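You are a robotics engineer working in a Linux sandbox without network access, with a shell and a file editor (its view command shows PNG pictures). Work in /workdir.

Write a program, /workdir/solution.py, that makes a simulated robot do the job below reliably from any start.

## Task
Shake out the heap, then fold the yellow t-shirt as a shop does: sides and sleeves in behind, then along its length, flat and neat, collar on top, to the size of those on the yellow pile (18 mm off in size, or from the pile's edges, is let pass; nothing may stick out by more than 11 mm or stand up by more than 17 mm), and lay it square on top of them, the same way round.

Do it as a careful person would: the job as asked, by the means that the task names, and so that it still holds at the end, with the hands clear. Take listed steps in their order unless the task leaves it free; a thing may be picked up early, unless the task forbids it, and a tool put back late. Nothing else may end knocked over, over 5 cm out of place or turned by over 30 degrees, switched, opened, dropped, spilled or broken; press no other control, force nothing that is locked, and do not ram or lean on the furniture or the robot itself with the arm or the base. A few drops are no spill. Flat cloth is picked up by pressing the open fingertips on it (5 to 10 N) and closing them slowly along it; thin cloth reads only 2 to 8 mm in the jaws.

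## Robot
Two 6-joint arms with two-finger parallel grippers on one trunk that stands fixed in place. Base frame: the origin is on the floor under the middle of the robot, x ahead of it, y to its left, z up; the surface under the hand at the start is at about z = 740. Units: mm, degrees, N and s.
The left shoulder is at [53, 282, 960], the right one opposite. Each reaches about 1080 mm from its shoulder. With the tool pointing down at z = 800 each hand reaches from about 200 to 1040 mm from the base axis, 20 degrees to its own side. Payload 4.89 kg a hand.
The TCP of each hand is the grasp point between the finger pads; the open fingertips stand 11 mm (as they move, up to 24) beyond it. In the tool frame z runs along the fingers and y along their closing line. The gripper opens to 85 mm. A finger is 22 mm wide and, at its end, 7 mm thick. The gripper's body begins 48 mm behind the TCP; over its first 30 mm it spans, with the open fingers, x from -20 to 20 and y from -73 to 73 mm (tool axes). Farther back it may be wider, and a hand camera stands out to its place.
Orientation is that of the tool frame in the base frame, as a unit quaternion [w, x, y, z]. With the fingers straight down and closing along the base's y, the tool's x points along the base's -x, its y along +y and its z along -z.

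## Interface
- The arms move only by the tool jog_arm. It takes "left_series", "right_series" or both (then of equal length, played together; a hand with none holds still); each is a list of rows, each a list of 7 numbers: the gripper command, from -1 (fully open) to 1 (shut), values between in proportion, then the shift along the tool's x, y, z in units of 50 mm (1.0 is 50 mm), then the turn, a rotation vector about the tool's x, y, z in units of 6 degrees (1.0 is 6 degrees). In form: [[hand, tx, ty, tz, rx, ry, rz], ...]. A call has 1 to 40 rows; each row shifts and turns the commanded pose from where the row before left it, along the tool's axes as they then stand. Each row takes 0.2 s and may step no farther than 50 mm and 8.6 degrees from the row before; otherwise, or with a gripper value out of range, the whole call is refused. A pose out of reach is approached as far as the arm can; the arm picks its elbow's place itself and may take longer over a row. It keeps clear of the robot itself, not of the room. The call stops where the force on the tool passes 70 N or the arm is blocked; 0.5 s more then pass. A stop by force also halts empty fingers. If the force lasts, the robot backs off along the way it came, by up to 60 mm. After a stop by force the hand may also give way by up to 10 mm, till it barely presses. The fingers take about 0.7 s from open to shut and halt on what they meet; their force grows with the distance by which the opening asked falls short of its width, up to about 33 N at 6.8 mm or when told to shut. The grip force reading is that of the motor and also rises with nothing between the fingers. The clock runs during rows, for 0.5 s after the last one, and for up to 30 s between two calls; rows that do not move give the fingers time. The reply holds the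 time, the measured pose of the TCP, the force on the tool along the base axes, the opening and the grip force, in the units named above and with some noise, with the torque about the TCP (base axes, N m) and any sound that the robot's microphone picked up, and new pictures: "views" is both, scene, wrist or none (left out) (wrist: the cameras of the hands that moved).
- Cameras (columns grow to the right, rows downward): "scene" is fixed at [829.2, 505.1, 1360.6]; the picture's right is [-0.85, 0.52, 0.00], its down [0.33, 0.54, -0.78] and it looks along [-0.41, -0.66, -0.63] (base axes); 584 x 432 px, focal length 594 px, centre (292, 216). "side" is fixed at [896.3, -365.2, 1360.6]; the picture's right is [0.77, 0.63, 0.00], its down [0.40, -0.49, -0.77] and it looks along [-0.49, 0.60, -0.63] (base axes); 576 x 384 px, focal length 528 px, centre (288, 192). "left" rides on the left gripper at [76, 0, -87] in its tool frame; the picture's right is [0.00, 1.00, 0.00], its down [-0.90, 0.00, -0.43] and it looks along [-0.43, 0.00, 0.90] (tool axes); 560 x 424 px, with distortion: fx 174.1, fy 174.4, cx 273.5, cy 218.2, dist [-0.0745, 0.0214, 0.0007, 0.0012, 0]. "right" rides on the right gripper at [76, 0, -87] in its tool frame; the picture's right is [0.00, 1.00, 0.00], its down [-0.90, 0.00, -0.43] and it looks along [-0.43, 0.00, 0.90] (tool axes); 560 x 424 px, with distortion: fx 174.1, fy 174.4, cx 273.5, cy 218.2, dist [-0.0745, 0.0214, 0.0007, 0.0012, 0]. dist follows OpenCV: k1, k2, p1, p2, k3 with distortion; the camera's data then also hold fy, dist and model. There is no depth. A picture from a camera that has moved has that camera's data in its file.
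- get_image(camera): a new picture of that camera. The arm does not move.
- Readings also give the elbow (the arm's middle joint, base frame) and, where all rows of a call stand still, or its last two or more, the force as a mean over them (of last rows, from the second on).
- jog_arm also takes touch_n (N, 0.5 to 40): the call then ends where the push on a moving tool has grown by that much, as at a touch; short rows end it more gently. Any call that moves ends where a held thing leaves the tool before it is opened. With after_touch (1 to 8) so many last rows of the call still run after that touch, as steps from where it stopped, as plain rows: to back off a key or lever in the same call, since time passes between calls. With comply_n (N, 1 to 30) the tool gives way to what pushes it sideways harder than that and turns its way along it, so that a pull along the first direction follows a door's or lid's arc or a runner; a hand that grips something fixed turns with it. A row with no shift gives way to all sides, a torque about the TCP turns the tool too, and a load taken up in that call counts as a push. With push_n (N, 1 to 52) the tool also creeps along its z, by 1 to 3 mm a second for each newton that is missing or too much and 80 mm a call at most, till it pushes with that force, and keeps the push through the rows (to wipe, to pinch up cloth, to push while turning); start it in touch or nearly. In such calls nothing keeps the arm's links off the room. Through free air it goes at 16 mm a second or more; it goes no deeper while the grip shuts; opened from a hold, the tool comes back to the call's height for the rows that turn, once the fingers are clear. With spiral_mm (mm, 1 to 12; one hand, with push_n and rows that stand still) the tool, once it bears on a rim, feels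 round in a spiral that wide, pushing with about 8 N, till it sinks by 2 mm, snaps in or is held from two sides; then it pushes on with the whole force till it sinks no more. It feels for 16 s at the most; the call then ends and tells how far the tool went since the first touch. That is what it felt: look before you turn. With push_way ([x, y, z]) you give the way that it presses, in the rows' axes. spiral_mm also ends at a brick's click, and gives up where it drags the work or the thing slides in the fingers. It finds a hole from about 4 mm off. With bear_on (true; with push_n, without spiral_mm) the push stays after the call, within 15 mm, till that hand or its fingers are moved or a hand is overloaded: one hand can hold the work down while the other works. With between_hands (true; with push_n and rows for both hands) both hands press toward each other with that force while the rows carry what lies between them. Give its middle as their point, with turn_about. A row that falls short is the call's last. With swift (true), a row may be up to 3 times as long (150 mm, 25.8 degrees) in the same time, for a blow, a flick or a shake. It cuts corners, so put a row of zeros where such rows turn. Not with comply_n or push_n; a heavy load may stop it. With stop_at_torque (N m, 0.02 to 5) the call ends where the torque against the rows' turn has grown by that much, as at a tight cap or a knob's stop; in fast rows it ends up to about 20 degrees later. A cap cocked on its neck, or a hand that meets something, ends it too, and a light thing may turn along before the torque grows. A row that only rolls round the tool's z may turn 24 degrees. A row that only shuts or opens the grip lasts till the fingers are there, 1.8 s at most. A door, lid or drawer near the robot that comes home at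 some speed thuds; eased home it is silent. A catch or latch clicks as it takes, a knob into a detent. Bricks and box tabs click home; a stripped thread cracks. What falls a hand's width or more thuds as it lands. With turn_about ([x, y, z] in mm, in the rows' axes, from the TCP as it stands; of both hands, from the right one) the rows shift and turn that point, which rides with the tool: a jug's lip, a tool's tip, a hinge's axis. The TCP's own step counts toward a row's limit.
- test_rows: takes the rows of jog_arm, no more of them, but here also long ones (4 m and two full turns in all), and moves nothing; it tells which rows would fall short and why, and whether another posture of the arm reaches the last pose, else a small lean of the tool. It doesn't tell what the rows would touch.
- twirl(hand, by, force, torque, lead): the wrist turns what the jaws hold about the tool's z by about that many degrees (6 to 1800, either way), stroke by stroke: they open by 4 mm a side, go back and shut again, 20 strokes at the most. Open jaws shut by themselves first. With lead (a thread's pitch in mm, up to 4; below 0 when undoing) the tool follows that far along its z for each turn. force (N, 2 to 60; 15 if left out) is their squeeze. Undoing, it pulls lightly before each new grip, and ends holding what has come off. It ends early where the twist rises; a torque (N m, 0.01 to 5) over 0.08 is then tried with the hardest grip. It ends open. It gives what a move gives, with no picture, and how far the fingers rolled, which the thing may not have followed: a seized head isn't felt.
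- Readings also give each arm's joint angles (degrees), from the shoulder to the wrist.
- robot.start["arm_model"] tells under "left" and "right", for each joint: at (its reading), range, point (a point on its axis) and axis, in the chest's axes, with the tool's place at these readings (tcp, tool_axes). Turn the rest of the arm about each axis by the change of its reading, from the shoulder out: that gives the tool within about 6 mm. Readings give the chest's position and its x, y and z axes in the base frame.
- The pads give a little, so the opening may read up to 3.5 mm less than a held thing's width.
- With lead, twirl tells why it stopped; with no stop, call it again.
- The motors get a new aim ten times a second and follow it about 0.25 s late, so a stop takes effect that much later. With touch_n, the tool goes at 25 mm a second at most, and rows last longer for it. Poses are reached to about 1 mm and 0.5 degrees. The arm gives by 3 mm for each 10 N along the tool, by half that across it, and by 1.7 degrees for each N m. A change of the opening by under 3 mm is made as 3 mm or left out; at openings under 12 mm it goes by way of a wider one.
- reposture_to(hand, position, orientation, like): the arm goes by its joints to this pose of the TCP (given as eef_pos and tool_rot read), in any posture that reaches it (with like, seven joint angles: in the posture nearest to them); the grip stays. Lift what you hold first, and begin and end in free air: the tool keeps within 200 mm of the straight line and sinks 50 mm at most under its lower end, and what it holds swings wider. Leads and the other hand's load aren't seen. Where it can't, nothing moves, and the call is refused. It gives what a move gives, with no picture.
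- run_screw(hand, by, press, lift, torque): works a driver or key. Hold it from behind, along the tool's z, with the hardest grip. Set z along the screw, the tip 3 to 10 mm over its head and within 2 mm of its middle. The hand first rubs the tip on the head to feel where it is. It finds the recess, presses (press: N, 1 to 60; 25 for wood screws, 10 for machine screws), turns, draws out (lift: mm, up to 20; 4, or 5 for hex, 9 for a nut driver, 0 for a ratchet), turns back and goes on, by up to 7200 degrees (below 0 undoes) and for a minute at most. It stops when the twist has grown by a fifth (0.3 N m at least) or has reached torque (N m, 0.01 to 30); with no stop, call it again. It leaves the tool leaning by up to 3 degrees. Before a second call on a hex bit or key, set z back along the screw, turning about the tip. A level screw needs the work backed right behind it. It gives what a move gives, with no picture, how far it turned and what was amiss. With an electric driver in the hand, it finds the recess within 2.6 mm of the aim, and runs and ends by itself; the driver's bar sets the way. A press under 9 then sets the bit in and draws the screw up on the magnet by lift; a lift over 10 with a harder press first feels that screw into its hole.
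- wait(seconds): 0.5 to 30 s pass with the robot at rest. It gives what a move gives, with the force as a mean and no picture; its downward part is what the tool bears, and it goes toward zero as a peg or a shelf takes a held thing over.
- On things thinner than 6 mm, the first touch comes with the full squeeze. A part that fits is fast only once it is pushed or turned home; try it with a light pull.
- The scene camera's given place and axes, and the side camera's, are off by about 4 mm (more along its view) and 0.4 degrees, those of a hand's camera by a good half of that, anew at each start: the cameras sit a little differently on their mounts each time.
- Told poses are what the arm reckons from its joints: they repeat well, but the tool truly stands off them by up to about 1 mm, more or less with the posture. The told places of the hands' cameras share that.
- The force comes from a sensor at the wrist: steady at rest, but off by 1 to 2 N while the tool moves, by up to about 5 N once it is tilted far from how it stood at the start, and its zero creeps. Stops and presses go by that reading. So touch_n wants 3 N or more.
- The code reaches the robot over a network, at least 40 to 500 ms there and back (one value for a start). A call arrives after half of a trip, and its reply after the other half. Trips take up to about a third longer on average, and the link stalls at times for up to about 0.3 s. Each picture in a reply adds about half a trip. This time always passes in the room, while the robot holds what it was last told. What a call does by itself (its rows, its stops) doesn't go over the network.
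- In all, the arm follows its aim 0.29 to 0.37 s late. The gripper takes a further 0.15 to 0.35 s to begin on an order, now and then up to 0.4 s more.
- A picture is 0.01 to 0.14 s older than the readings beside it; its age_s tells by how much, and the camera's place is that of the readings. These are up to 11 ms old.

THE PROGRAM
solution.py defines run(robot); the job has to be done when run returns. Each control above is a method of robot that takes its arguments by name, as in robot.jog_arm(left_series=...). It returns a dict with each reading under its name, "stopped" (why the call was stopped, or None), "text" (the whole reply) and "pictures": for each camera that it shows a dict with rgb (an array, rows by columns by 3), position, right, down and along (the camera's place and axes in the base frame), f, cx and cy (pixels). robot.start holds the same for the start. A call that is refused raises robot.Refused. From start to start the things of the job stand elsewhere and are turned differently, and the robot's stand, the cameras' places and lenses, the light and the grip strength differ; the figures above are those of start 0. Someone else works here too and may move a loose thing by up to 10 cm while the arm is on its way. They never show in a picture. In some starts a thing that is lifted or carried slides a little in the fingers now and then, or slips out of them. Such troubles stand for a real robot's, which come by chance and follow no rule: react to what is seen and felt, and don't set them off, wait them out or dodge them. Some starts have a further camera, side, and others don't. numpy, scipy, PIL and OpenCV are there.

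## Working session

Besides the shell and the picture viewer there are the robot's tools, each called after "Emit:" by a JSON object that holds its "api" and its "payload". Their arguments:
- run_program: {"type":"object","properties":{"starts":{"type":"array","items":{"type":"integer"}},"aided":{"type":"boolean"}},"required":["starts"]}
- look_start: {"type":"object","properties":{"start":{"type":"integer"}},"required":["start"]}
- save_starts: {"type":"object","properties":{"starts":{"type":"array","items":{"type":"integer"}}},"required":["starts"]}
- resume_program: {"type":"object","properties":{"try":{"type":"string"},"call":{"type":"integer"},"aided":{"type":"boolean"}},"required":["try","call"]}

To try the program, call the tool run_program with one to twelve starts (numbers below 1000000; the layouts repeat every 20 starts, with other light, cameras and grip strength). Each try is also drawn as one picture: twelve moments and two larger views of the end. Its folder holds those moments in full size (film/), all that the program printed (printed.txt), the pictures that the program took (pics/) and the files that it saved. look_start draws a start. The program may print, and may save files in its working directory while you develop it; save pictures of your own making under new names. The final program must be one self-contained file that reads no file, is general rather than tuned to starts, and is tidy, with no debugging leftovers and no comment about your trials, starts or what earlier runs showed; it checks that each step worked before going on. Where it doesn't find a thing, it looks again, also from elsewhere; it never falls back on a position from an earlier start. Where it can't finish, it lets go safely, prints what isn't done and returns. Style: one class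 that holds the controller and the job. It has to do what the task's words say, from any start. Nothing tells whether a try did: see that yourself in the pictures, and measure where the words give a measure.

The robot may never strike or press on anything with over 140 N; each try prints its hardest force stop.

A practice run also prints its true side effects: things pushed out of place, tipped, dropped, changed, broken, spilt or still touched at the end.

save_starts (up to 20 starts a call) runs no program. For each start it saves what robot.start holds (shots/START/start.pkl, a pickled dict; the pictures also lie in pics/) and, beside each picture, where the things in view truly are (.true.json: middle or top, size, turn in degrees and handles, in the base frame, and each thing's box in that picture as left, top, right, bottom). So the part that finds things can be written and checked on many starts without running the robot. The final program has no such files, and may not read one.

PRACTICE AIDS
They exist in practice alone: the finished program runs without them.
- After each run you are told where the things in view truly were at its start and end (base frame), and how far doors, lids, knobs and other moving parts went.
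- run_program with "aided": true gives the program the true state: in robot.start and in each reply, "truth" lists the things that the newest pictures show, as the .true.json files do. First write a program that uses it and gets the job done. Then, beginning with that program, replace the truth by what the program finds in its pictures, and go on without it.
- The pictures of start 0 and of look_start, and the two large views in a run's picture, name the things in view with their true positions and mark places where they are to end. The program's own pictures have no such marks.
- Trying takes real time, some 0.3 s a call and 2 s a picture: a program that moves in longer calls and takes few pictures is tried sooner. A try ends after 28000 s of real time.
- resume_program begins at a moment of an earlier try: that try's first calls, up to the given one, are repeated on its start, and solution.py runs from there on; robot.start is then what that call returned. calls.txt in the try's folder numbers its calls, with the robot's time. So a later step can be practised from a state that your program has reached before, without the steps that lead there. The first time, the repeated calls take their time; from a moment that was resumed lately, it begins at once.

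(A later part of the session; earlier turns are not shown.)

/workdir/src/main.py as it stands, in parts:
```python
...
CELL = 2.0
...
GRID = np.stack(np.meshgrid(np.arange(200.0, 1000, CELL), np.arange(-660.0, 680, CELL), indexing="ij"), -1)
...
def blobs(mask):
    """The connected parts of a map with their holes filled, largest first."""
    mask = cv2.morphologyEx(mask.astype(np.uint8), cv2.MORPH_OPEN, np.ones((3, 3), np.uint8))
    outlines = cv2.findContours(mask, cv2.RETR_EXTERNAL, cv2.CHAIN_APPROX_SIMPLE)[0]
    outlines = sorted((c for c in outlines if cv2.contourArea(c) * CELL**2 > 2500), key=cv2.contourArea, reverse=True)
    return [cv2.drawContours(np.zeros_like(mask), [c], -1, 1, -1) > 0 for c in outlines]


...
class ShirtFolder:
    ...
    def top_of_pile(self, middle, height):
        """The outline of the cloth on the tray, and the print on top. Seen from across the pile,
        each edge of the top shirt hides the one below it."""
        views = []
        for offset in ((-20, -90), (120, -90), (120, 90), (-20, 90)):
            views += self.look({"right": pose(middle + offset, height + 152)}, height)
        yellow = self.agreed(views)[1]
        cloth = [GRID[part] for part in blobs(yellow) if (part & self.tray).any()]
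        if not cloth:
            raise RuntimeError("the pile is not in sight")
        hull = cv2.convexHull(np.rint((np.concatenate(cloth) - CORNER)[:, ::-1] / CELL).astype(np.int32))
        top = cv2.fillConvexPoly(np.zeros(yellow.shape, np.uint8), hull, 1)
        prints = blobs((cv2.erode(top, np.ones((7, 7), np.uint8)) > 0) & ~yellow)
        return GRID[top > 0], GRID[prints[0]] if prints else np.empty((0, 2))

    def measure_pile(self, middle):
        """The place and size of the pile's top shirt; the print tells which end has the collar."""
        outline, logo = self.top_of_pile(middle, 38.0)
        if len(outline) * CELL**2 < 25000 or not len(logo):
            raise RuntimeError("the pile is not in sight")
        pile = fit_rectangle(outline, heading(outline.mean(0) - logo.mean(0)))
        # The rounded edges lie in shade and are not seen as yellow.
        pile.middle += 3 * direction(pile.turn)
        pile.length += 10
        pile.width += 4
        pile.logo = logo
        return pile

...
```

```bash
cd /workdir && sed -n 660,1000p src/main.py
```

```text
        return False

    def lift_pair(self, height, widest):
        """Lift what both hands hold, stretch it and shake it."""
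        self.move(*self.roomy(self.lifts(self.aim, height), 22))
        self.stretch(min(widest - self.span(), 130))
        self.shake(HANDS)

    def lay_wide(self):
        """Lay the shirt out by two corners that lie far apart; returns where they end up."""
        self.lift_pair(380, 540)
        self.lay(340, (770, self.lane))
        return [self.aim[h][:2] - [40, 0] for h in HANDS]

    def turn_over(self, shirt, corner, sleeve, scoop=False, bite=22):
        """Take the shirt by a hem corner and its sleeve, if the hands can, and lay it out sideways,
        the other face up."""
        inward = direction(heading(corner - sleeve) - 90)
        order = 1 if (shirt.points.mean(0) - corner) @ inward > 0 else -1
        if not self.take_pair(shirt, (corner, sleeve)[::order], (bite, 22)[::order], order * inward if scoop else None):
            return False
        self.lift_pair(550, SIDE_SPAN)
        if order > 0:
            self.lay(490, (FOLD_X + 190, self.clear + 305), 13)
        else:
            self.lay(490, (FOLD_X + 190, self.clear + 10 + self.span() / 2), -11)
        return True

    def take_by_trailing_corner(self, shirt, ends):
        """From a shirt laid out by far corners, take the corner that trails and its neighbour."""
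        tip = outermost(shirt.points, np.array([-1.0, 0.0]))
        nearby = [shirt.points[np.linalg.norm(shirt.points - end, axis=1) < 120] for end in ends]
        if not all(map(len, nearby)):
            return False
        ends = [outermost(points, unit([0.5, SIDE[h]])) for h, points in zip(HANDS, nearby)]
        end = min(ends, key=lambda e: np.linalg.norm(e - tip))
        if (ends[0] + ends[1])[0] / 2 - tip[0] > 280:
            return self.turn_over(shirt, end, tip, bite=12)
        return self.turn_over(shirt, tip, end)

    def take_by_side(self, shirt, body, sides):
        """Turn an open shirt over by a side that shows whole."""
        return body.fit > 0.72 and any(self.turn_over(shirt, corner, sleeve, scoop=body.fit > 0.82)
                                       for corner, sleeve in sides if corner is not None and sleeve is not None)

    def take_by_sleeves(self, shirt, sides):
        """Let the shirt hang from both sleeves, so that the hem falls free and front and back meet again."""
        tips = sorted((sleeve for _, sleeve in sides if sleeve is not None), key=lambda tip: -tip[1])
        return len(tips) == 2 and any(self.take_pair(shirt, tips[::order]) for order in (1, -1)) and self.lay_wide()

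    def slack(self):
        """The checks are strict at first and let a few millimetres more pass as time goes by."""
        return min(self.state["t"] / 150, 7.0)

    def lies_ready(self, body, flat):
        """Face down, flat and straight, with both sleeves spread, where the hands can fold it."""
        if not flat or body.face_up or body.fit < 0.9:
            return False
        middle, slack = flat.collar + BODY_LENGTH / 2 * flat.ahead, self.slack()
        return (abs(flat.ahead[0]) < 0.25 and abs(middle[0] - FOLD_X) < 50 and -25 < middle[1] - self.clear - 240 < 50
                and flat.lengths.min() > BODY_LENGTH - 12 - 3 * slack and np.ptp(flat.lengths) < 18 + 2 * slack
                and flat.widths.min() > BODY_WIDTH - 20 - 2 * slack and abs(flat.slant) < 4 + slack / 2
                and flat.sleeves.min() > 6000 - 350 * slack)

    def shake_out(self):
        """Work the shirt, step by step, from whatever state it is in till it lies ready to be folded."""
        ends, turns, hangs = None, 0, 0
        while self.state["t"] < TIME_LIMIT - 120:
            shirt = self.find_shirt()
            body = self.find_body(shirt)
            if body.fit > (0.62 if turns or hangs else 0.72):
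                flat, sides = self.measure_flat(shirt, body), self.find_sides(shirt, body)
                if self.lies_ready(body, flat):
                    return flat
                if (turns < 2 or body.face_up and turns < 5) and self.take_by_side(shirt, body, sides):
                    ends, turns = None, turns + 1
                    continue
                if hangs < 3 and (turns or not hangs) and (ends := self.take_by_sleeves(shirt, sides)):
                    turns, hangs = 0, hangs + 1
                    continue
                if 2 <= turns < 4 and self.take_by_side(shirt, body, sides):
                    ends, turns = None, turns + 1
                    continue
            if ends and self.take_by_trailing_corner(shirt, ends):
                ends, turns = None, 1
            else:
                ends, turns, hangs = self.take_by_far_corners(shirt), 0, 0
        raise RuntimeError("the shirt would not lie flat")

    # ---- folding ----

    def arch(self, goals, height, tilt, more_lean, stroke):
        """The legs that carry pinched points over to the goals, the fingers turning to point back,
        and three more that stroke the edge flat as the open fingers are drawn out beyond."""
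        legs = [{} for _ in range(11)]
        for h, goal in goals.items():
            start = self.aim[h]
            way = goal - start[:2]
            onward = unit(way)
            lean = start[4:] @ left_of(onward) * left_of(onward)
            swing = more_lean * unit(goals[OTHER[h]] - goal) - tilt * onward
            for leg, angle in zip(legs, np.linspace(0, np.pi, 9)[1:]):
                up = 0.39 * np.linalg.norm(way) * np.sin(angle) + height * min(1, 2 * angle / np.pi)
                leg[h] = pose(start[:2] + way * (1 - np.cos(angle)) / 2, up, start[3], lean + swing * angle / np.pi)
            for leg, (beyond, up) in zip(legs[8:], ((stroke / 2, 5), (stroke, 10), (stroke + 8, 100))):
                leg[h] = legs[7][h] + np.r_[beyond * onward, up, 0, 0, 0]
        return legs

    def fold_over(self, goals, height, tilt, stroke):
        """Carry the pinched edge over to the goals and let go."""
        legs = self.roomy((self.arch(goals, height, max(tilt - less, 0), lean, stroke)
                           for less, lean in ((0, 0), (0, 10), (12, 0), (12, 10), (25, 0), (25, 10), (40, 15))), 20)
        self.move(*legs[:8], step=35)
        self.release(HANDS, *legs[8:], width=26, step=30)

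    @staticmethod
    def looks(look, *place):
        """Fresh looks at the shirt, for a pinch that may have to be tried again."""
        for _ in range(3):
            yield look(*place)
        raise RuntimeError("the hands get no hold of the cloth")

    def fold_side(self, flat, side):
        """Fold a side in, by its sleeve and its hem corner."""
        outward = side * left_of(flat.ahead)
        turn = heading(outward * np.sign(outward[0]))
        hem = flat.lengths[1 + side]
        for shirt in self.looks(self.find_shirt):
            along, out = (shirt.points - flat.collar) @ flat.ahead, (shirt.points - flat.collar) @ outward
            arm, foot = (along > 90) & (along < 165), abs(along - hem + 28) < 12
            if not (arm.any() and foot.any()):
                raise RuntimeError("the shirt has been moved")
            sleeve = outermost(shirt.points[arm], outward, 5.0) - 12 * outward
            corner = flat.collar + (hem - 24) * flat.ahead + (out[foot].max() - 13) * outward
            points = dict(zip(HANDS, sorted((sleeve, corner), key=lambda p: -p[1])))
            if self.pinch({h: pose(points[h], 0, turn - 90 * SIDE[h], -6 * outward) for h in HANDS}, 35, -outward, 1.8):
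                break
        goals = {}
        for h in HANDS:
            held = self.aim[h][:2]
            beyond = -3 if points[h] is sleeve else 16
            goals[h] = held - outward * (2 * ((held - flat.collar) @ outward - self.pile.width / 2) + beyond)
        self.fold_over(goals, 20, 50, self.side_stroke)

    def check_sides(self, shirt, flat):
        """Both edges must run straight from the chest to the hem, as far apart as the pile is wide."""
        at = flat.collar @ flat.ahead
        found = np.array([edges(shirt.points, flat.ahead, at + s - 12, at + s + 12) for s in (60, 140, 240, 330, 415)])
        chest = found[:3].mean(0)
        outside = (found - chest) * [-1, 1]
        slack = self.slack()
        if (abs(np.ptp(chest) - self.pile.width + 10) > 11 + slack or abs(outside[:3]).max() > 8 + slack
                or outside[3:].max() > 10 + slack or outside[3:].min() < -24 - slack):
            raise RuntimeError("the sides are not folded straight")

    def end_points(self, shirt, ahead, inset):
        """Two points on the end of the folded shirt, this far in from its sides: the left one first."""
        end = (shirt.points @ ahead).max()
        right, left = edges(shirt.points, ahead, end - 60, end - 25)
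        return [across * left_of(ahead) - edges(shirt.points, left_of(ahead), across - 10, across + 10)[0] * ahead
                for across in (left - inset, right + inset)]

    def pinch_end(self, points, ahead, rolls, bite, tilt, least):
        """Scoop up all the layers at two points of an end (for the left and the right hand)."""
        width = bite + 6
        apart = unit(points[0] - points[1])
        for lean in (10, 15, 20):
            spots = {h: pose(point - (bite - width / 2) * ahead, 0, roll, -tilt * ahead - SIDE[h] * lean * apart)
                     for h, point, roll in zip(HANDS, points, rolls)}
            if self.room_along(self.approach(spots)) > 25:
                break
        return self.pinch(spots, width, -ahead, least)

    def fold_length(self, flat):
        """Bring the hem over to the shoulders, with the left hand at the farther corner."""
        ahead = flat.ahead
        away = left_of(ahead) * np.sign(left_of(ahead)[0])
        for shirt in self.looks(self.look_at_folded, flat.collar + BODY_LENGTH / 2 * ahead, 330):
            self.check_sides(shirt, flat)
            corners = sorted(self.end_points(shirt, ahead, 28), key=lambda p: -p[0])
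            if self.pinch_end(corners, ahead, [heading(away)] * 2, self.hem_bite, 9, 2.5):
                break
        collar = np.percentile(shirt.points @ ahead, 0.1)
        middle = edges(shirt.points, ahead, collar + 50, collar + 200).mean() * left_of(ahead)
        along = 2 * (collar + self.pile.length + 7) - np.mean([self.aim[h][:2] @ ahead for h in HANDS])
        self.fold_over({h: along * ahead + middle + SIDE[h] * self.span() / 2 * away for h in HANDS}, *self.hem_lay)
        return middle + (collar + self.pile.length / 2) * ahead

    side_stroke, hem_bite, hem_lay, drag = 40, 40, (28, 55, 48), 0

    # ---- stacking ----

    def measure_packet(self, shirt, ahead):
        """The place and size of the folded shirt, which must match the pile with nothing sticking out."""
        packet = fit_rectangle(shirt.points, heading(ahead))
        across = (shirt.points - packet.middle) @ left_of(direction(packet.turn))
        slack = self.slack()
        if (abs(packet.length - self.pile.length + 1) > 12 + slack or abs(packet.width - self.pile.width + 4) > 12 + slack
                or abs(across).max() - packet.width / 2 > 9 + slack):
            raise RuntimeError("the folded shirt does not match the pile")
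        return packet

    def stack(self, middle, ahead):
        """Take the folded shirt by its fold, let it hang and lay it on the pile, collar on top."""
        for shirt in self.looks(self.look_at_folded, middle, 250):
            packet = self.measure_packet(shirt, ahead)
            ahead = direction(packet.turn)
            rolls = [packet.turn - 90 * SIDE[h] for h in HANDS]
            if self.pinch_end(self.end_points(shirt, ahead, 27), ahead, rolls, 36, 6, 4.0):
                break
        span = self.span()
        held = (self.aim["left"] + self.aim["right"])[:2] / 2
        off_middle = (held - packet.middle) @ left_of(ahead)
        hanging = held - 100 * ahead
        lift = ((held - 10 * ahead, 55, 1), (held - 90 * ahead, 185, 1), (hanging, 290, 1),
                ((hanging + [600, 60]) / 2, 310, 0.5), ((600, 60), 310, 0))
        self.move(*self.roomy(([pair(place, up, span, share * packet.turn, 0, (12 + share * lean,) * 2)
                                for place, up, share in lift] for lean in (0, 6, 13, 20)), 22), step=35)
        pile, way = self.pile, direction(self.pile.turn)
        end = 18 - packet.length / 2
        steps = ((225 + self.drag, 300, 0.6), (212 + self.drag, 255, 0.6), (160 + self.drag, 203, 0.6),
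                 (50 + self.drag / 2, 98, 0.8), (0, 60, 1), (-25, 90, 1), (-28, 150, 0.5))
        stances = ((22, (15, 10), 28), (15, (25, 10), 28), (15, (25, 10), 14), (10, (30, 5), 12), (0, (30, 0), 0))
        legs = self.roomy(([pair(pile.middle + (end + max(along, -back)) * way + off_middle * left_of(way), up,
                                 span + 20 * (along < 0), pile.turn, share * pitch, leans) for along, up, share in steps]
                           for pitch, leans, back in stances), 25)
        self.on_pile = True
        self.move(legs[0], step=40, settle=2)
        self.move(*legs[1:5], step=25)
        self.release(HANDS, *legs[5:], step=25)

    def fault_on_pile(self):
        """What is amiss with the shirt on the pile, or None. It must stay within the pile's edges,
        and its print must lie whole where that of the shirt below does."""
        pile = self.pile
        if self.overview():
            return "the shirt is not on the pile"
        outline, logo = self.top_of_pile(pile.middle, 68.0)
        axes = np.array([direction(pile.turn), left_of(direction(pile.turn))]).T
        # The thin collar shows a little short, the round fold a little long.
        outline = (outline - pile.middle) @ axes + [7, 0]
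        if abs(np.array([outline.max(0), -outline.min(0)]) - [pile.length / 2, pile.width / 2]).max() > 15:
            return "the shirt's edges do not meet those of the pile"
        if len(logo) < 0.8 * len(pile.logo) or np.linalg.norm(logo.mean(0) - pile.logo.mean(0)) > 35:
            return "the shirt's front does not lie smooth on top"
        return None

    def take_off_pile(self):
        """If the shirt is not on the table, feel for it on the pile, lift it off and put it down."""
        if self.overview():
            self.on_pile = False
            return
        for offset in ((40, 0), (-40, 0), (0, 50), (0, -50)):
            self.opening["right"] = 46
            spot = self.pile.middle + offset
            self.move({"right": pose(spot, 260, 90), **self.parked("left")}, {"right": pose(spot, 130, 90)})
            self.move({"right": pose(spot, 30, 90)}, touch_n=3)
            if self.take_hold(["right"]):
                return self.put_down("right")
        raise RuntimeError("the shirt is not to be found")

    # ---- the job ----

    def let_go(self):
        """Open and raise the hands; what hangs from them is first put down on the clear part of the table."""
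        self.take_up_poses()
        carrying = [h for h in HANDS if h in self.holding and self.state[h + "_width"] >= 0.6 and self.aim[h][2] > 70][-1:]
        self.holding = set()
        free = [h for h in HANDS if h not in carrying]
        self.release(free, {h: self.aim[h] + [0, 0, max(0, 130 - self.aim[h][2]), 0, 0, 0] for h in free})
        for hand in carrying:
            self.put_down(hand)

    def fold_and_stack(self):
        flat = self.shake_out()
        for side in (1, -1):
            self.fold_side(flat, side)
        middle = self.fold_length(flat)
        self.find_pile()
        self.stack(middle, flat.ahead)

    def work(self):
        """Do the job; after a setback let go safely and go on from how the shirt then lies."""
        amiss, stacked = "the shirt does not lie folded on the pile", 0
        for _ in range(30):
            try:
                if not self.pile:
                    self.find_pile()
                if self.on_pile:
                    amiss, stacked = self.fault_on_pile(), stacked + 1
                    if not amiss or stacked > 3 or self.state["t"] > TIME_LIMIT - 550:
                        break
                    print(f"Beginning again: {amiss}.")
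                    self.take_off_pile()
                if self.state["t"] > TIME_LIMIT - 120:
                    break
                self.fold_and_stack()
            except (RuntimeError, self.robot.Refused) as setback:
                print(f"Setback: {setback}.")
                try:
                    self.let_go()
                except (RuntimeError, self.robot.Refused) as trouble:
                    print(f"Setback while letting go: {trouble}.")
        print(f"Not done: {amiss}." if amiss else "The shirt lies folded on the pile.")


def run(robot):
    ShirtFolder(robot).work()
```

```bash
cd /workdir && cat src/debug.py && cat tools/dry.py && cat tools/fake.py && ls tools tmp dev runs | head -150
```

```text
# ======== development only ========
import time, traceback
T0 = time.time()
LOG = open("log.txt", "w")
def _log(*a):
    print(*a, file=LOG, flush=True)
def _truth(self):
    for t in self.state.get("truth") or []:
        if t["name"] == "yellow t-shirt":
            return {k: t.get(k) for k in ("own_corners", "neck", "top_z", "lies_open", "corners")}
def _fmt(v):
    if isinstance(v, SimpleNamespace):
        return {k: _fmt(x) for k, x in vars(v).items() if not (isinstance(x, np.ndarray) and x.size > 12)}
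    if isinstance(v, np.ndarray): return v.round(2 if abs(v).max() <= 1 else 0).tolist() if 0 < v.size < 13 else "arr"
    if isinstance(v, (float, np.floating)): return round(float(v), 2)
    if isinstance(v, (list, tuple)): return [_fmt(x) for x in v]
    if isinstance(v, dict): return {k: _fmt(x) for k, x in v.items()}
    return v if not isinstance(v, np.bool_) else bool(v)
CALLS = [0]
CAP = 450
def _wrap(name, before=True, after=True, truth=False):
    if name not in ShirtFolder.__dict__: return
    f = ShirtFolder.__dict__[name]
    static = isinstance(f, staticmethod)
    g = f.__func__ if static else f
    def w(self, *a, **k):
        if before: _log(f"[t={self.state['t']:.0f} c{CALLS[0]}] > {name}", _fmt([x for x in a if not isinstance(x, SimpleNamespace)]), _fmt(k) or "")
        r = g(*a, **k) if static else g(self, *a, **k)
        if after: _log(f"[t={self.state['t']:.0f} c{CALLS[0]}] < {name}", _fmt(r), *(("w", self.state["left_width"], self.state["right_width"],
                        "aim", _fmt(self.aim["left"][:3]), _fmt(self.aim["right"][:3])) if name in ("pinch", "stretch") else ()), (_truth(self) or "") if truth else "")
        return r
    setattr(ShirtFolder, name, w)
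_jog = ShirtFolder.jog
def jog(self, series, **o):
    CALLS[0] += 1
    if self.state["t"] > CAP: raise TimeoutError("dev cap")
    try:
        _jog(self, series, **o)
    finally:
        if (self.state["stopped"] and "touch_n" not in o) or "out of reach" in self.state["text"]:
            _log("   STOP c%d" % CALLS[0], self.state["stopped"], [l for l in self.state["text"].split("\n") if "reach" in l], self.state["left_wrist_force"], self.state["right_wrist_force"])
ShirtFolder.jog = jog
for n in ("take_by_far_corners", "take_by_trailing_corner", "take_side", "take_by_sleeves", "fold_side", "fold_length", "stack", "let_go"):
    _wrap(n, after=False)
for n in ("pinch", "stretch", "find_body", "find_sides", "measure_flat", "measure_pile", "lies_ready", "side_errors", "measure_packet"):
    _wrap(n, before=False)
_wrap("find_shirt", before=False, truth=True)
_wrap("look_at_folded", before=False, truth=True)

def _pat(f):
    way = direction(f.pile.turn)
    f.opening["right"] = 60
    roll = f.pile.turn
    for along, across in ((-100, 50), (-100, -50), (0, 0)):
        spot = f.pile.middle + along * way + across * left_of(way)
        f.move({"right": pose(spot, 105, roll)}, {"right": pose(spot, 75, roll)})
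        f.move({"right": pose(spot, 45, roll)}, touch_n=6)
        _log("pat", along, across, _fmt(f.aim["right"][:3]))
        f.move({"right": pose(spot, 105, roll)})
    f.look({"right": pose(f.pile.middle + [-20, 0], 220)})
    _log("PATTED", _truth(f))

VARIANTS = [(30, 36, 6, ""), (30, 36, 14, ""), (44, 50, 5, ""), (46, 44, 0, "both"), (30, 36, 6, "across"), (20, 26, 6, "")]
def _experiment(f, seed):
    rng = np.random.default_rng(seed)
    order = list(rng.permutation(len(VARIANTS))) * 9
    pinch = f.pinch
    state = {"v": None}
    def grip_variant():
        state["v"] = order[0]
        return VARIANTS[order[0]]
    def counted(*a, **k):
        if state["v"] is not None and len(a) == 3:
            f.steep = int(rng.integers(2)); _log("GRIP", order.pop(0), "steep", f.steep)
        state["v"] = None
        return pinch(*a, **k)
    f.grip_variant, f.pinch = grip_variant, counted
    ready, flips = f.lies_ready, f.flips
    f.lies_ready = lambda body, flat, lenience: ready(body, flat, 0) and f.state["t"] > 290
    def more(body, flat, lays):
        if f.state["t"] < 290 and flat and lays and lays[-1] != "sleeves":
            good = flat.lengths.min() > 445 and body.fit > 0.9 or _truth(f) and _truth(f)["lies_open"] > 0.925
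            if good and (body.face_up or f.state["t"] < 265): del lays[1:]; return (True,)
        return flips(body, flat, lays)
    f.flips = more

def run(robot):
    f = ShirtFolder(robot)
    _experiment(f, int(abs(robot.start['left_eef_pos'][0]) * 10 + abs(robot.start['right_eef_pos'][1]) * 1000))
    variant = int(round(robot.start['left_eef_pos'][0] * 10)) % 2
    _log('variant', variant)
    try:
        f.work()
        _log("DONE t=%.0f" % f.state["t"], _truth(f))
        pass
    except TimeoutError as e:
        print("CAP", e)
    except Exception:
        traceback.print_exc()
    _log("END t=%.0f" % f.state["t"], _truth(f))
    piles = [t for t in f.state.get("truth") or [] if t["name"].startswith("folded")]
    if piles: _log("PILE", max(piles, key=lambda t: t["centre"][2]))
import sys,time; sys.path.insert(0,'/workdir/tools')
from fake import *
import main as M
from main import *
HALF=np.array([(177,0),(177,280),(205,270),(260,350),(150,435),(60,482),(0,468)],float)
def poly(P,blue=False):
    m=np.zeros(GRID.shape[:2],np.uint8); cv2.fillPoly(m,[np.rint((np.array(P,float)-CORNER)[:,::-1]/CELL).astype(np.int32)],1); m=m>0
    return SimpleNamespace(mask=m,points=GRID[m],blue=m&blue)
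def flat(hem,turn,blue=False,half=HALF):
    P=np.r_[half,half[::-1]*[-1,1]]; up=direction(turn)
    return poly(np.array(hem)+P[:,1:]*up+P[:,:1]*left_of(up),blue)
f=ShirtFolder(Fake(10)); 
om=ShirtFolder.move
def mv(self,*legs,**k):
    path,_=self.plan(legs); r=min(map(room_at,path))
    if r<20: print('  room %.0f'%r,[ {h:p.round().tolist() for h,p in l.items()} for l in legs][-1])
    om(self,*legs,**k)
ShirtFolder.move=mv
for n in ('take_side',):
    def mk(n,g):
        def w(self,*a,**k):
            r=g(self,*a,**k); print('    ',n,k,'->',r); return r
        return w
    setattr(ShirtFolder,n,mk(n,getattr(ShirtFolder,n)))
ShirtFolder.look=lambda self,goals,height=6,via=(): (self.move(*via,goals),[])[1]
cur=[None]
ShirtFolder.shirt_in=lambda self,v: cur[0]
def step(name,fn):
    t=f.robot.t; c=time.process_time(); print('==',name)
    try: r=fn()
    except RuntimeError as e: print('  ERR',e); r=None
    print('   %.0f s, cpu %.1f'%(f.robot.t-t,time.process_time()-c)); f.holding=set(); return r
if __name__=='__main__':
  if len(sys.argv)>1: f.grip_variant=lambda:(30,36,6,'across')
  for clear in (-80,-8):
    f.clear=clear; lane=f.lane=float(np.clip(clear+240,185,230)); print('################ lane',lane)
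    heap=poly([(511,206),(571,55),(718,72),(637,240)]); cur[0]=poly([(380,130),(880,100),(600,250)]); f.find_shirt()
    ends=step('far',lambda:f.take_by_far_corners(heap))
    for s in (1,-1):
        cur[0]=poly([(780,lane+260),(780,lane-260),(440,lane+s*90)]); f.find_shirt()
        step('trail corner %d'%s,lambda:f.take_by_trailing_corner(cur[0],[np.array([770,lane+250]),np.array([770,lane-250])]))
    for hem,turn in (((625,clear+480),-90),((625,clear),90),((835,lane),180),((370,lane),0)):
        cur[0]=flat(hem,turn,False); f.find_shirt(); b=f.find_body(cur[0]); fl=f.measure_flat(cur[0],b); print(round(b.fit,2),b.hem.round(),heading(b.up),b.face_up,f.lies_ready(b,fl,0),fl.sleeves)
        sd=f.find_sides(cur[0],b); step(f'open {turn}',lambda:f.take_by_side(cur[0],b,sd,True)); f.find_shirt()
        step(f'open far {turn}',lambda:f.take_by_side(cur[0],b,sd,False)); f.find_shirt()
        print(step(f'sleeves {turn}',lambda:f.take_by_sleeves(cur[0],sd)))
    f.pile=SimpleNamespace(middle=np.array([598,-388.]),turn=-12,length=244,width=215)
    from piles import pile
    for hem,turn in (((600,clear+490),-82),((660,clear+490),-98),((600,clear),82),((660,clear),98)):
        print('#### fold',hem,turn); up=direction(turn); hem=np.array(hem,float); L=left_of(up)
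        cur[0]=flat(hem,turn); f.find_shirt(); fl=f.measure_flat(cur[0],f.find_body(cur[0])); step('sides',lambda:f.fold_sides(cur[0],fl))
        cur[0]=poly([hem+107*L,hem-107*L,hem+480*up-107*L,hem+480*up+107*L]); mid=step('length',lambda:f.fold_length(cur[0],fl.ahead))
        cur[0]=poly([hem+236*up+107*L,hem+236*up-107*L,hem+480*up-107*L,hem+480*up+107*L])
        for s in (16,11) if clear<-50 else (14,):
            p=pile(s); f.pile.middle=np.array(p['centre'][:2]); f.pile.turn=p['yaw']+90
            step('stack %d'%s,lambda:f.stack(f.measure_packet(hem+358*up,fl.ahead)))
"""Kinematic stand-in for the robot: checks rows, reach and joint limits, draws a given outline."""
import sys,pickle; sys.path.insert(0,'/workdir/tools'); sys.path.insert(0,'/workdir/src')
import numpy as np, kin
from scipy.spatial.transform import Rotation as Rot
class Fake:
    class Refused(Exception): pass
    def __init__(s,start=0,verbose=True):
        s.start=pickle.load(open(f'/workdir/shots/{start}/start.pkl','rb')); s.st=dict(s.start); s.t=0; s.verbose=verbose
        s.q={h:np.array(s.start[h+'_joint angles'])[kin.IDX] for h in ('left','right')}
    def jog_arm(s,**k):
        for h in ('left','right'):
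            rows=k.get(h+'_series')
            if rows is None: continue
            assert 1<=len(rows)<=40
            p=np.array(s.st[h+'_eef_pos'],float); w,x,y,z=s.st[h+'_tool_rot']; R=Rot.from_quat([x,y,z,w]).as_matrix(); m=3 if k.get('swift') else 1
            worst=0;jump=0
            for r in rows:
                r=np.array(r,float); assert abs(r[0])<=1 and np.linalg.norm(r[1:4])<=m and np.linalg.norm(r[4:])*6<=8.6*m,r
                p=p+R@r[1:4]*50; R=R@Rot.from_rotvec(r[4:]*6,degrees=True).as_matrix()
                q,e=kin.ik(h,p,R,s.q[h]); worst=max(worst,e); jump=max(jump,abs(q-s.q[h]).max()); s.q[h]=q
            if worst>2 or jump>25*m: print('  !!',h,'ik err %.0f jump %.0f'%(worst,jump),p.round(),s.q[h].round())
            x,y,z,w=Rot.from_matrix(R).as_quat(); s.st[h+'_eef_pos']=p.tolist(); s.st[h+'_tool_rot']=[w,x,y,z]
            s.st[h+'_width']=max(3,(1-rows[-1][0])*42.5); n=len(rows)
        s.t+=n*0.2+1.0; s.st['t']=s.t; s.st['stopped']=None
        return dict(s.st)
dev:
base.py
e1.py
e10.py
e11.py
e12.py
e13.py
e2.py
e3.py
e4.py
e5.py
e6.py
e7.py
e8.py
e9.py
main_v1.py
main_v2.py
main_v3.py
main_v4.py
main_v5.py

runs:
002_start19
003_start0
004_start10
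004_start16
004_start4
005_start10
006_start10
007_start10
008_start10
009_start10
010_start10
011_start10
012_start10
013_start0
013_start1
013_start2
014_start10
015_start10
016_start10
017_start10
018_start0
018_start1
018_start10
018_start11
018_start2
018_start3
018_start4
018_start5
018_start6
018_start7
018_start8
018_start9
019_start10
019_start11
019_start12
019_start13
019_start14
019_start15
019_start16
019_start17
019_start18
019_start19
019_start8
019_start9
020_start0
020_start1
020_start11
020_start13
020_start16
020_start2
020_start3
020_start4
020_start5
020_start6
020_start7
020_start9
021_start20
021_start22
021_start23
021_start24
021_start25
021_start26
021_start29
021_start31
021_start33
021_start36
021_start38
021_start39
022_start40
022_start41
022_start42
022_start43
022_start44
022_start45
022_start46
022_start47
022_start49
022_start51
022_start53
022_start58

tmp:
a.py
body.py
col.pkl
endchk.py
endviz.py
feas.py
looks.pkl
m.png
m2.png
m3.png
ofl.py
rows.pkl
spans.py
t1.py
t2.py
t3.py
t4.py
t5.py
t6.py
thold.py

tools:
chroma.py
crop.py
dataset.py
decide.py
dry.py
ends.py
fake.py
feat.py
fitcol.py
fitcol2.py
fitcol3.py
fitcol_b.py
geo.py
grips.py
height.py
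height2.py
kin.py
last.sh
lays.py
looks.py
mont.py
off.py
pileroom.py
piles.py
```

```bash
cd /workdir && grep -n "def measure_pile" -A32 dev/main_v5.py; cat tmp/endchk.py; cat tools/piles.py; ls tools; ls runs/022_start42; cat runs/022_start42/log.txt | tail -40
```

```text
459:    def measure_pile(self, middle):
460-        """Seen from across the pile, each edge of the top shirt hides the one below it."""
461-        views = []
462-        for offset in ((-20, -90), (120, -90), (120, 90), (-20, 90)):
463-            views += self.look({"right": pose(middle + offset, 190)}, 38.0)
464-        filled, yellow, blue = self.agreed(views)
465-        cloth = GRID[yellow & self.tray]
466-        if len(cloth) < 3000:
467-            raise RuntimeError("the pile is not in sight")
468-        hull = cv2.convexHull(np.rint((cloth[:, ::-1] - CORNER[::-1]) / CELL).astype(np.int32))
469-        top = cv2.fillConvexPoly(np.zeros(filled.shape, np.uint8), hull, 1)
470-        logo = GRID[blue & (cv2.erode(top, np.ones((9, 9), np.uint8)) > 0)]
471-        pile = fit_rectangle(GRID[top > 0], heading(GRID[top > 0].mean(0) - logo.mean(0)))
472-        # The rounded edges lie in shade and are not seen as yellow.
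473-        pile.middle += 3 * direction(pile.turn)
474-        pile.length += 10
475-        pile.width += 4
476-        return pile
477-
478-    @staticmethod
479-    def find_body(shirt):
480-        """Where the body of an open shirt fits the outline best: hem, direction to the collar, fit (0 to 1)."""
481-        across, along = np.meshgrid(np.arange(-216.0, 217, 8), np.arange(-40.0, 441, 8))
482-        margin = np.minimum(BODY_WIDTH / 2 - abs(across), along)
483-        inside = margin > 6
484-        outside = (margin < -6) & (along < ARMPIT - 40)
485-        rim = inside & (margin < 50) & (along < ARMPIT)
486-        weight = (0.5 * inside / inside.sum() + 0.5 * rim / rim.sum() - outside / outside.sum()).astype(np.float32)
487-        middle = shirt.points.mean(0)
488-        steps = np.arange(-400.0, 401, 8)
489-        best = None
490-        for turn in range(0, 360, 3):
491-            up = direction(turn)
import sys,glob,re,ast; sys.path.insert(0,'/workdir/tools'); sys.path.insert(0,'/workdir/src')
import geo
from main import *
np.set_printoptions(suppress=True)
for r in sys.argv[1:]:
    d='runs/'+r; log=open(d+'/log.txt').read(); P=ast.literal_eval(re.findall(r"< measure_pile (\{.*\})",log)[0]); c=np.array(P['middle'])
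    pics=[p for p in sorted(glob.glob(d+'/pics/*_right.png')) if not p.endswith('000_right.png')]
    f=ShirtFolder.__new__(ShirtFolder); f.wood={}; f.tray=np.linalg.norm(GRID-c,axis=2)<120
    q=pics[:5]+pics[-4:]
    def look(goals,h):
        f.state={'pictures':{'right':geo.load(q.pop(0))}}; return [f.top_down('right',h)]
    f.look=look; look(0,14); p=f.measure_pile(c); ax=np.array([direction(p.turn),left_of(direction(p.turn))]).T
    o,l=f.top_of_pile(c,68.); O=(o-p.middle)@ax
    t=ast.literal_eval(re.findall(r"END t=\d+ (\{.*\})",log)[0]); K=(np.array(t['corners']+[t['neck']])[:,:2]-p.middle)@ax
    print(r,'pile',(p.middle-c).round(),round(p.turn-P['turn'],1),round(p.length),round(p.width),'logo',((p.logo.mean(0)-p.middle)@ax).round(),len(p.logo),'| after',O.min(0).round(),O.max(0).round(),'logo',((l.mean(0)-p.logo.mean(0))@ax).round(),round(len(l)/len(p.logo),2),'| truth',K.min(0).round(),K.max(0).round())
import sys; sys.path.insert(0,'/workdir/tools')
from kin import *
import json,glob
def things(s):
    allt=[]
    for f in glob.glob(f'/workdir/shots/{s}/pics/*.true.json'):
        t=json.load(open(f)); allt+= t if isinstance(t,list) else t['things']
    return allt
def pile(s): return max([x for x in things(s) if x['name'].startswith('folded')],key=lambda x:x['centre'][2])
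if __name__=='__main__':
  for s in range(20):
    p=pile(s); a=np.radians(p['yaw']+90); A=np.array([np.cos(a),np.sin(a)]); B=np.array([-A[1],A[0]])
    q=np.array(p['centre'][:2])+92*A+78*B
    d=q-[60,420]; az=np.degrees(np.arctan2(d[1],d[0]))
    t1=next(t for t in range(0,80,2) if links('left',np.r_[q,815],tool(az,t))[0]<808)
    t2=next((t for t in range(0,80,2) if links('left',np.r_[q,815],tool(np.degrees(a),t))[0]<808),99)
    t3=next((t for t in range(0,80,2) if links('left',np.r_[q,815],tool(np.degrees(a)-90,t))[0]<808),99)
    print(s,p['centre'],p['yaw']+90,q.round(),round(np.hypot(*d)),'radial tilt',t1,'fwd',t2,'side',t3)
chroma.py
crop.py
dataset.py
decide.py
dry.py
ends.py
fake.py
feat.py
fitcol.py
fitcol2.py
fitcol3.py
fitcol_b.py
geo.py
grips.py
height.py
height2.py
kin.py
last.sh
lays.py
looks.py
mont.py
off.py
pileroom.py
piles.py
seq.py
show.py
sides_eval.py
steps.sh
tops.py
trail.py
calls.txt
film
film.png
log.txt
pics
printed.txt
solution.py
[t=329 c92] < find_shirt {} {'own_corners': [[482.0, 500.0, 747.0], [789.0, 458.0, 752.0], [893.0, 144.0, 755.0], [374.0, 130.0, 742.0]], 'neck': [649.0, 38.0, 742.0], 'top_z': 767.0, 'lies_open': 0.93, 'corners': [[482.0, 500.0, 747.0], [374.0, 130.0, 742.0], [893.0, 123.0, 757.0], [794.0, 496.0, 748.0]]}
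[t=329 c92] < find_body {'fit': 0.97, 'hem': [647.0, 497.0], 'up': [-0.0, -1.0], 'face_up': False} 
[t=329 c92] < measure_flat {'collar': [650.0, 34.0], 'ahead': [-0.01, 1.0], 'lengths': [460.0, 465.0, 466.0], 'widths': [346.0, 340.0], 'slant': -0.35, 'sleeves': [7800.0, 3612.0]} 
[t=329 c92] < lies_ready False 
[t=329 c92] < find_sides [[[484.0, 494.0], [377.0, 148.0]], [None, [900.0, 142.0]]] 
[t=329 c92] > take_side [[484.0, 494.0], [377.0, 148.0]] {'flip': False, 'scoop': True}
[t=329 c92] > take_side [[484.0, 494.0], [377.0, 148.0]] {'flip': True, 'scoop': True}
GRIP 2 steep 0
[t=336 c94] < pinch None w 3.6 3.6 aim [522.0, 474.0, 3.0] [418.0, 145.0, 2.0] 
[t=341 c96] < stretch None w 3.6 3.6 aim [500.0, 405.0, 550.0] [500.0, 53.0, 550.0] 
[t=356 c100] < find_shirt {} {'own_corners': [[795.0, 486.0, 754.0], [537.0, 420.0, 742.0], [355.0, 142.0, 744.0], [882.0, 111.0, 759.0]], 'neck': [620.0, 29.0, 742.0], 'top_z': 762.0, 'lies_open': 0.96, 'corners': [[355.0, 142.0, 744.0], [882.0, 111.0, 759.0], [805.0, 486.0, 748.0], [498.0, 456.0, 748.0]]}
[t=356 c100] < find_body {'fit': 0.95, 'hem': [647.0, 492.0], 'up': [-0.05, -1.0], 'face_up': True} 
[t=356 c100] < measure_flat {'collar': [619.0, 23.0], 'ahead': [0.06, 1.0], 'lengths': [470.0, 471.0, 441.0], 'widths': [346.0, 343.0], 'slant': 1.27, 'sleeves': [7504.0, 6984.0]} 
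[t=356 c100] < lies_ready False 
[t=356 c100] < find_sides [[None, [357.0, 159.0]], [[808.0, 469.0], [884.0, 129.0]]] 
[t=356 c100] > take_side [[808.0, 469.0], [884.0, 129.0]] {'flip': True, 'scoop': True}
[t=356 c100] > take_by_sleeves [[[None, [357.0, 159.0]], [[808.0, 469.0], [884.0, 129.0]]]] 
GRIP 5 steep 1
[t=374 c102] < pinch None w 4.0 3.6 aim [379.0, 162.0, 2.0] [864.0, 135.0, 6.0] 
[t=382 c105] < stretch None w 4.0 3.6 aim [500.0, 482.0, 378.0] [499.0, -24.0, 379.0] 
[t=395 c109] < find_shirt {} {'own_corners': [[478.0, 45.0, 742.0], [450.0, 377.0, 742.0], [758.0, 480.0, 744.0], [765.0, -53.0, 760.0]], 'neck': [673.0, 215.0, 746.0], 'top_z': 764.0, 'lies_open': 0.71, 'corners': [[446.0, 378.0, 750.0], [467.0, 47.0, 742.0], [780.0, -50.0, 742.0], [779.0, 481.0, 752.0]]}
[t=395 c109] < find_body {'fit': 0.87, 'hem': [444.0, 216.0], 'up': [1.0, 0.0], 'face_up': False} 
[t=395 c109] < measure_flat None 
[t=395 c109] < lies_ready False 
[t=395 c109] < find_sides [[[452.0, 376.0], [769.0, 479.0]], [None, [773.0, -46.0]]] 
[t=395 c109] > take_side [[452.0, 376.0], [769.0, 479.0]] {'flip': True, 'scoop': True}
GRIP 3 steep 1
[t=409 c111] < pinch None w 7.1 4.0 aim [770.0, 455.0, 4.0] [469.0, 355.0, 3.0] 
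[t=416 c113] < stretch None w 4.4 3.6 aim [500.0, 405.0, 550.0] [500.0, 53.0, 550.0] 
[t=430 c117] < find_shirt {} {'own_corners': [[526.0, -1.0, 774.0], [798.0, 2.0, 758.0], [897.0, 319.0, 747.0], [375.0, 317.0, 748.0]], 'neck': [625.0, 318.0, 742.0], 'top_z': 774.0, 'lies_open': 0.84, 'corners': [[500.0, -15.0, 757.0], [816.0, -17.0, 752.0], [897.0, 342.0, 750.0], [375.0, 317.0, 748.0]]}
[t=430 c117] < find_body {'fit': 0.9, 'hem': [671.0, -26.0], 'up': [-0.1, 0.99], 'face_up': True} 
[t=430 c117] < measure_flat {'collar': [548.0, 376.0], 'ahead': [0.38, -0.93], 'lengths': [398.0, 436.0, 421.0], 'widths': [344.0, 342.0], 'slant': -17.82, 'sleeves': [7748.0, 140.0]} 
[t=430 c117] < lies_ready False 
[t=430 c117] < find_sides [[None, [377.0, 310.0]], [[812.0, -8.0], [895.0, 325.0]]] 
[t=430 c117] > take_side [[812.0, -8.0], [895.0, 325.0]] {'flip': True, 'scoop': True}
[t=430 c117] > take_by_sleeves [[[None, [377.0, 310.0]], [[812.0, -8.0], [895.0, 325.0]]]] 
[t=430 c117] > take_by_far_corners [] 
[t=438 c119] < pinch None w 3.1 85.3 aim [392.0, 308.0, 2.0] [520.0, -300.0, 299.0] 
END t=451 {'own_corners': [[566.0, 126.0, 750.0], [378.0, -7.0, 746.0], [450.0, 167.0, 750.0], [905.0, 148.0, 756.0]], 'neck': [639.0, 127.0, 761.0], 'top_z': 786.0, 'lies_open': 0.37, 'corners': [[447.0, 179.0, 748.0], [379.0, -14.0, 756.0], [899.0, 122.0, 756.0], [907.0, 150.0, 764.0]]}
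PILE {'name': 'folded yellow t-shirt', 'centre': [607.0, -213.0, 775.0], 'size': [215.0, 244.0, 21.0], 'yaw': -110.0, 'tilt': 0, 'foot_top_z': [765.0, 785.0]}
```

```bash
cd /workdir && python - <<'EOF'
import re
s=open('src/main.py').read()
old=s[s.index("        cloth = [GRID[part] for part in blobs(yellow) if (part & self.tray).any()]"):s.index("        top = cv2.fillConvexPoly(np.zeros(yellow.shape")]
new='''        cloth = np.any([yellow & self.tray] + [part for part in blobs(yellow) if (part & self.tray).any()], axis=0)
        if cloth.sum() * CELL**2 < 10000:
            raise RuntimeError("the pile is not in sight")
        hull = cv2.convexHull(np.argwhere(cloth)[:, ::-1].astype(np.int32))
'''
s=s.replace(old,new)
s=s.replace("        if len(outline) * CELL**2 < 25000 or not len(logo):\n            raise RuntimeError(\"the pile is not in sight\")","        if not len(logo):\n            raise RuntimeError(\"the print on the pile is not in sight\")")
open('src/main.py','w').write(s)
EOF
python tmp/endchk.py 022_start41 022_start44 022_start46 022_start51 022_start40 021_start23 2>&1 | tail
```

```text
022_start41 pile [-0. -0.] 0.0 241 210 logo [-61.   0.] 3176 | after [-145.  -99.] [102. 111.] logo [2. 7.] 1.06 | truth [-137.  -99.] [105. 102.]
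022_start44 pile [-0. -0.] -0.7 235 207 logo [-63.   5.] 3248 | after [-138. -101.] [108. 107.] logo [16.  0.] 1.04 | truth [-131. -106.] [120. 109.]
022_start46 pile [-0.  0.] 0.0 237 211 logo [-63.   5.] 3266 | after [-136. -104.] [105. 105.] logo [8. 2.] 1.0 | truth [-128. -100.] [109. 105.]
022_start51 pile [0. 0.] 0.0 238 211 logo [-64.   4.] 3302 | after [-133. -109.] [105. 103.] logo [16.  1.] 0.98 | truth [-129. -113.] [108.  97.]
022_start40 pile [-0.  0.] 0.0 237 210 logo [-63.   6.] 3315 | after [-129. -105.] [110. 138.] logo [ 16. -20.] 0.87 | truth [-129. -101.] [104.  92.]
021_start23 pile [ 0. -0.] -0.0 240 209 logo [-61.   0.] 3107 | after [-135. -115.] [ 90. 116.] logo [-6. -5.] 0.97 | truth [-128. -112.] [ 88. 120.]
```

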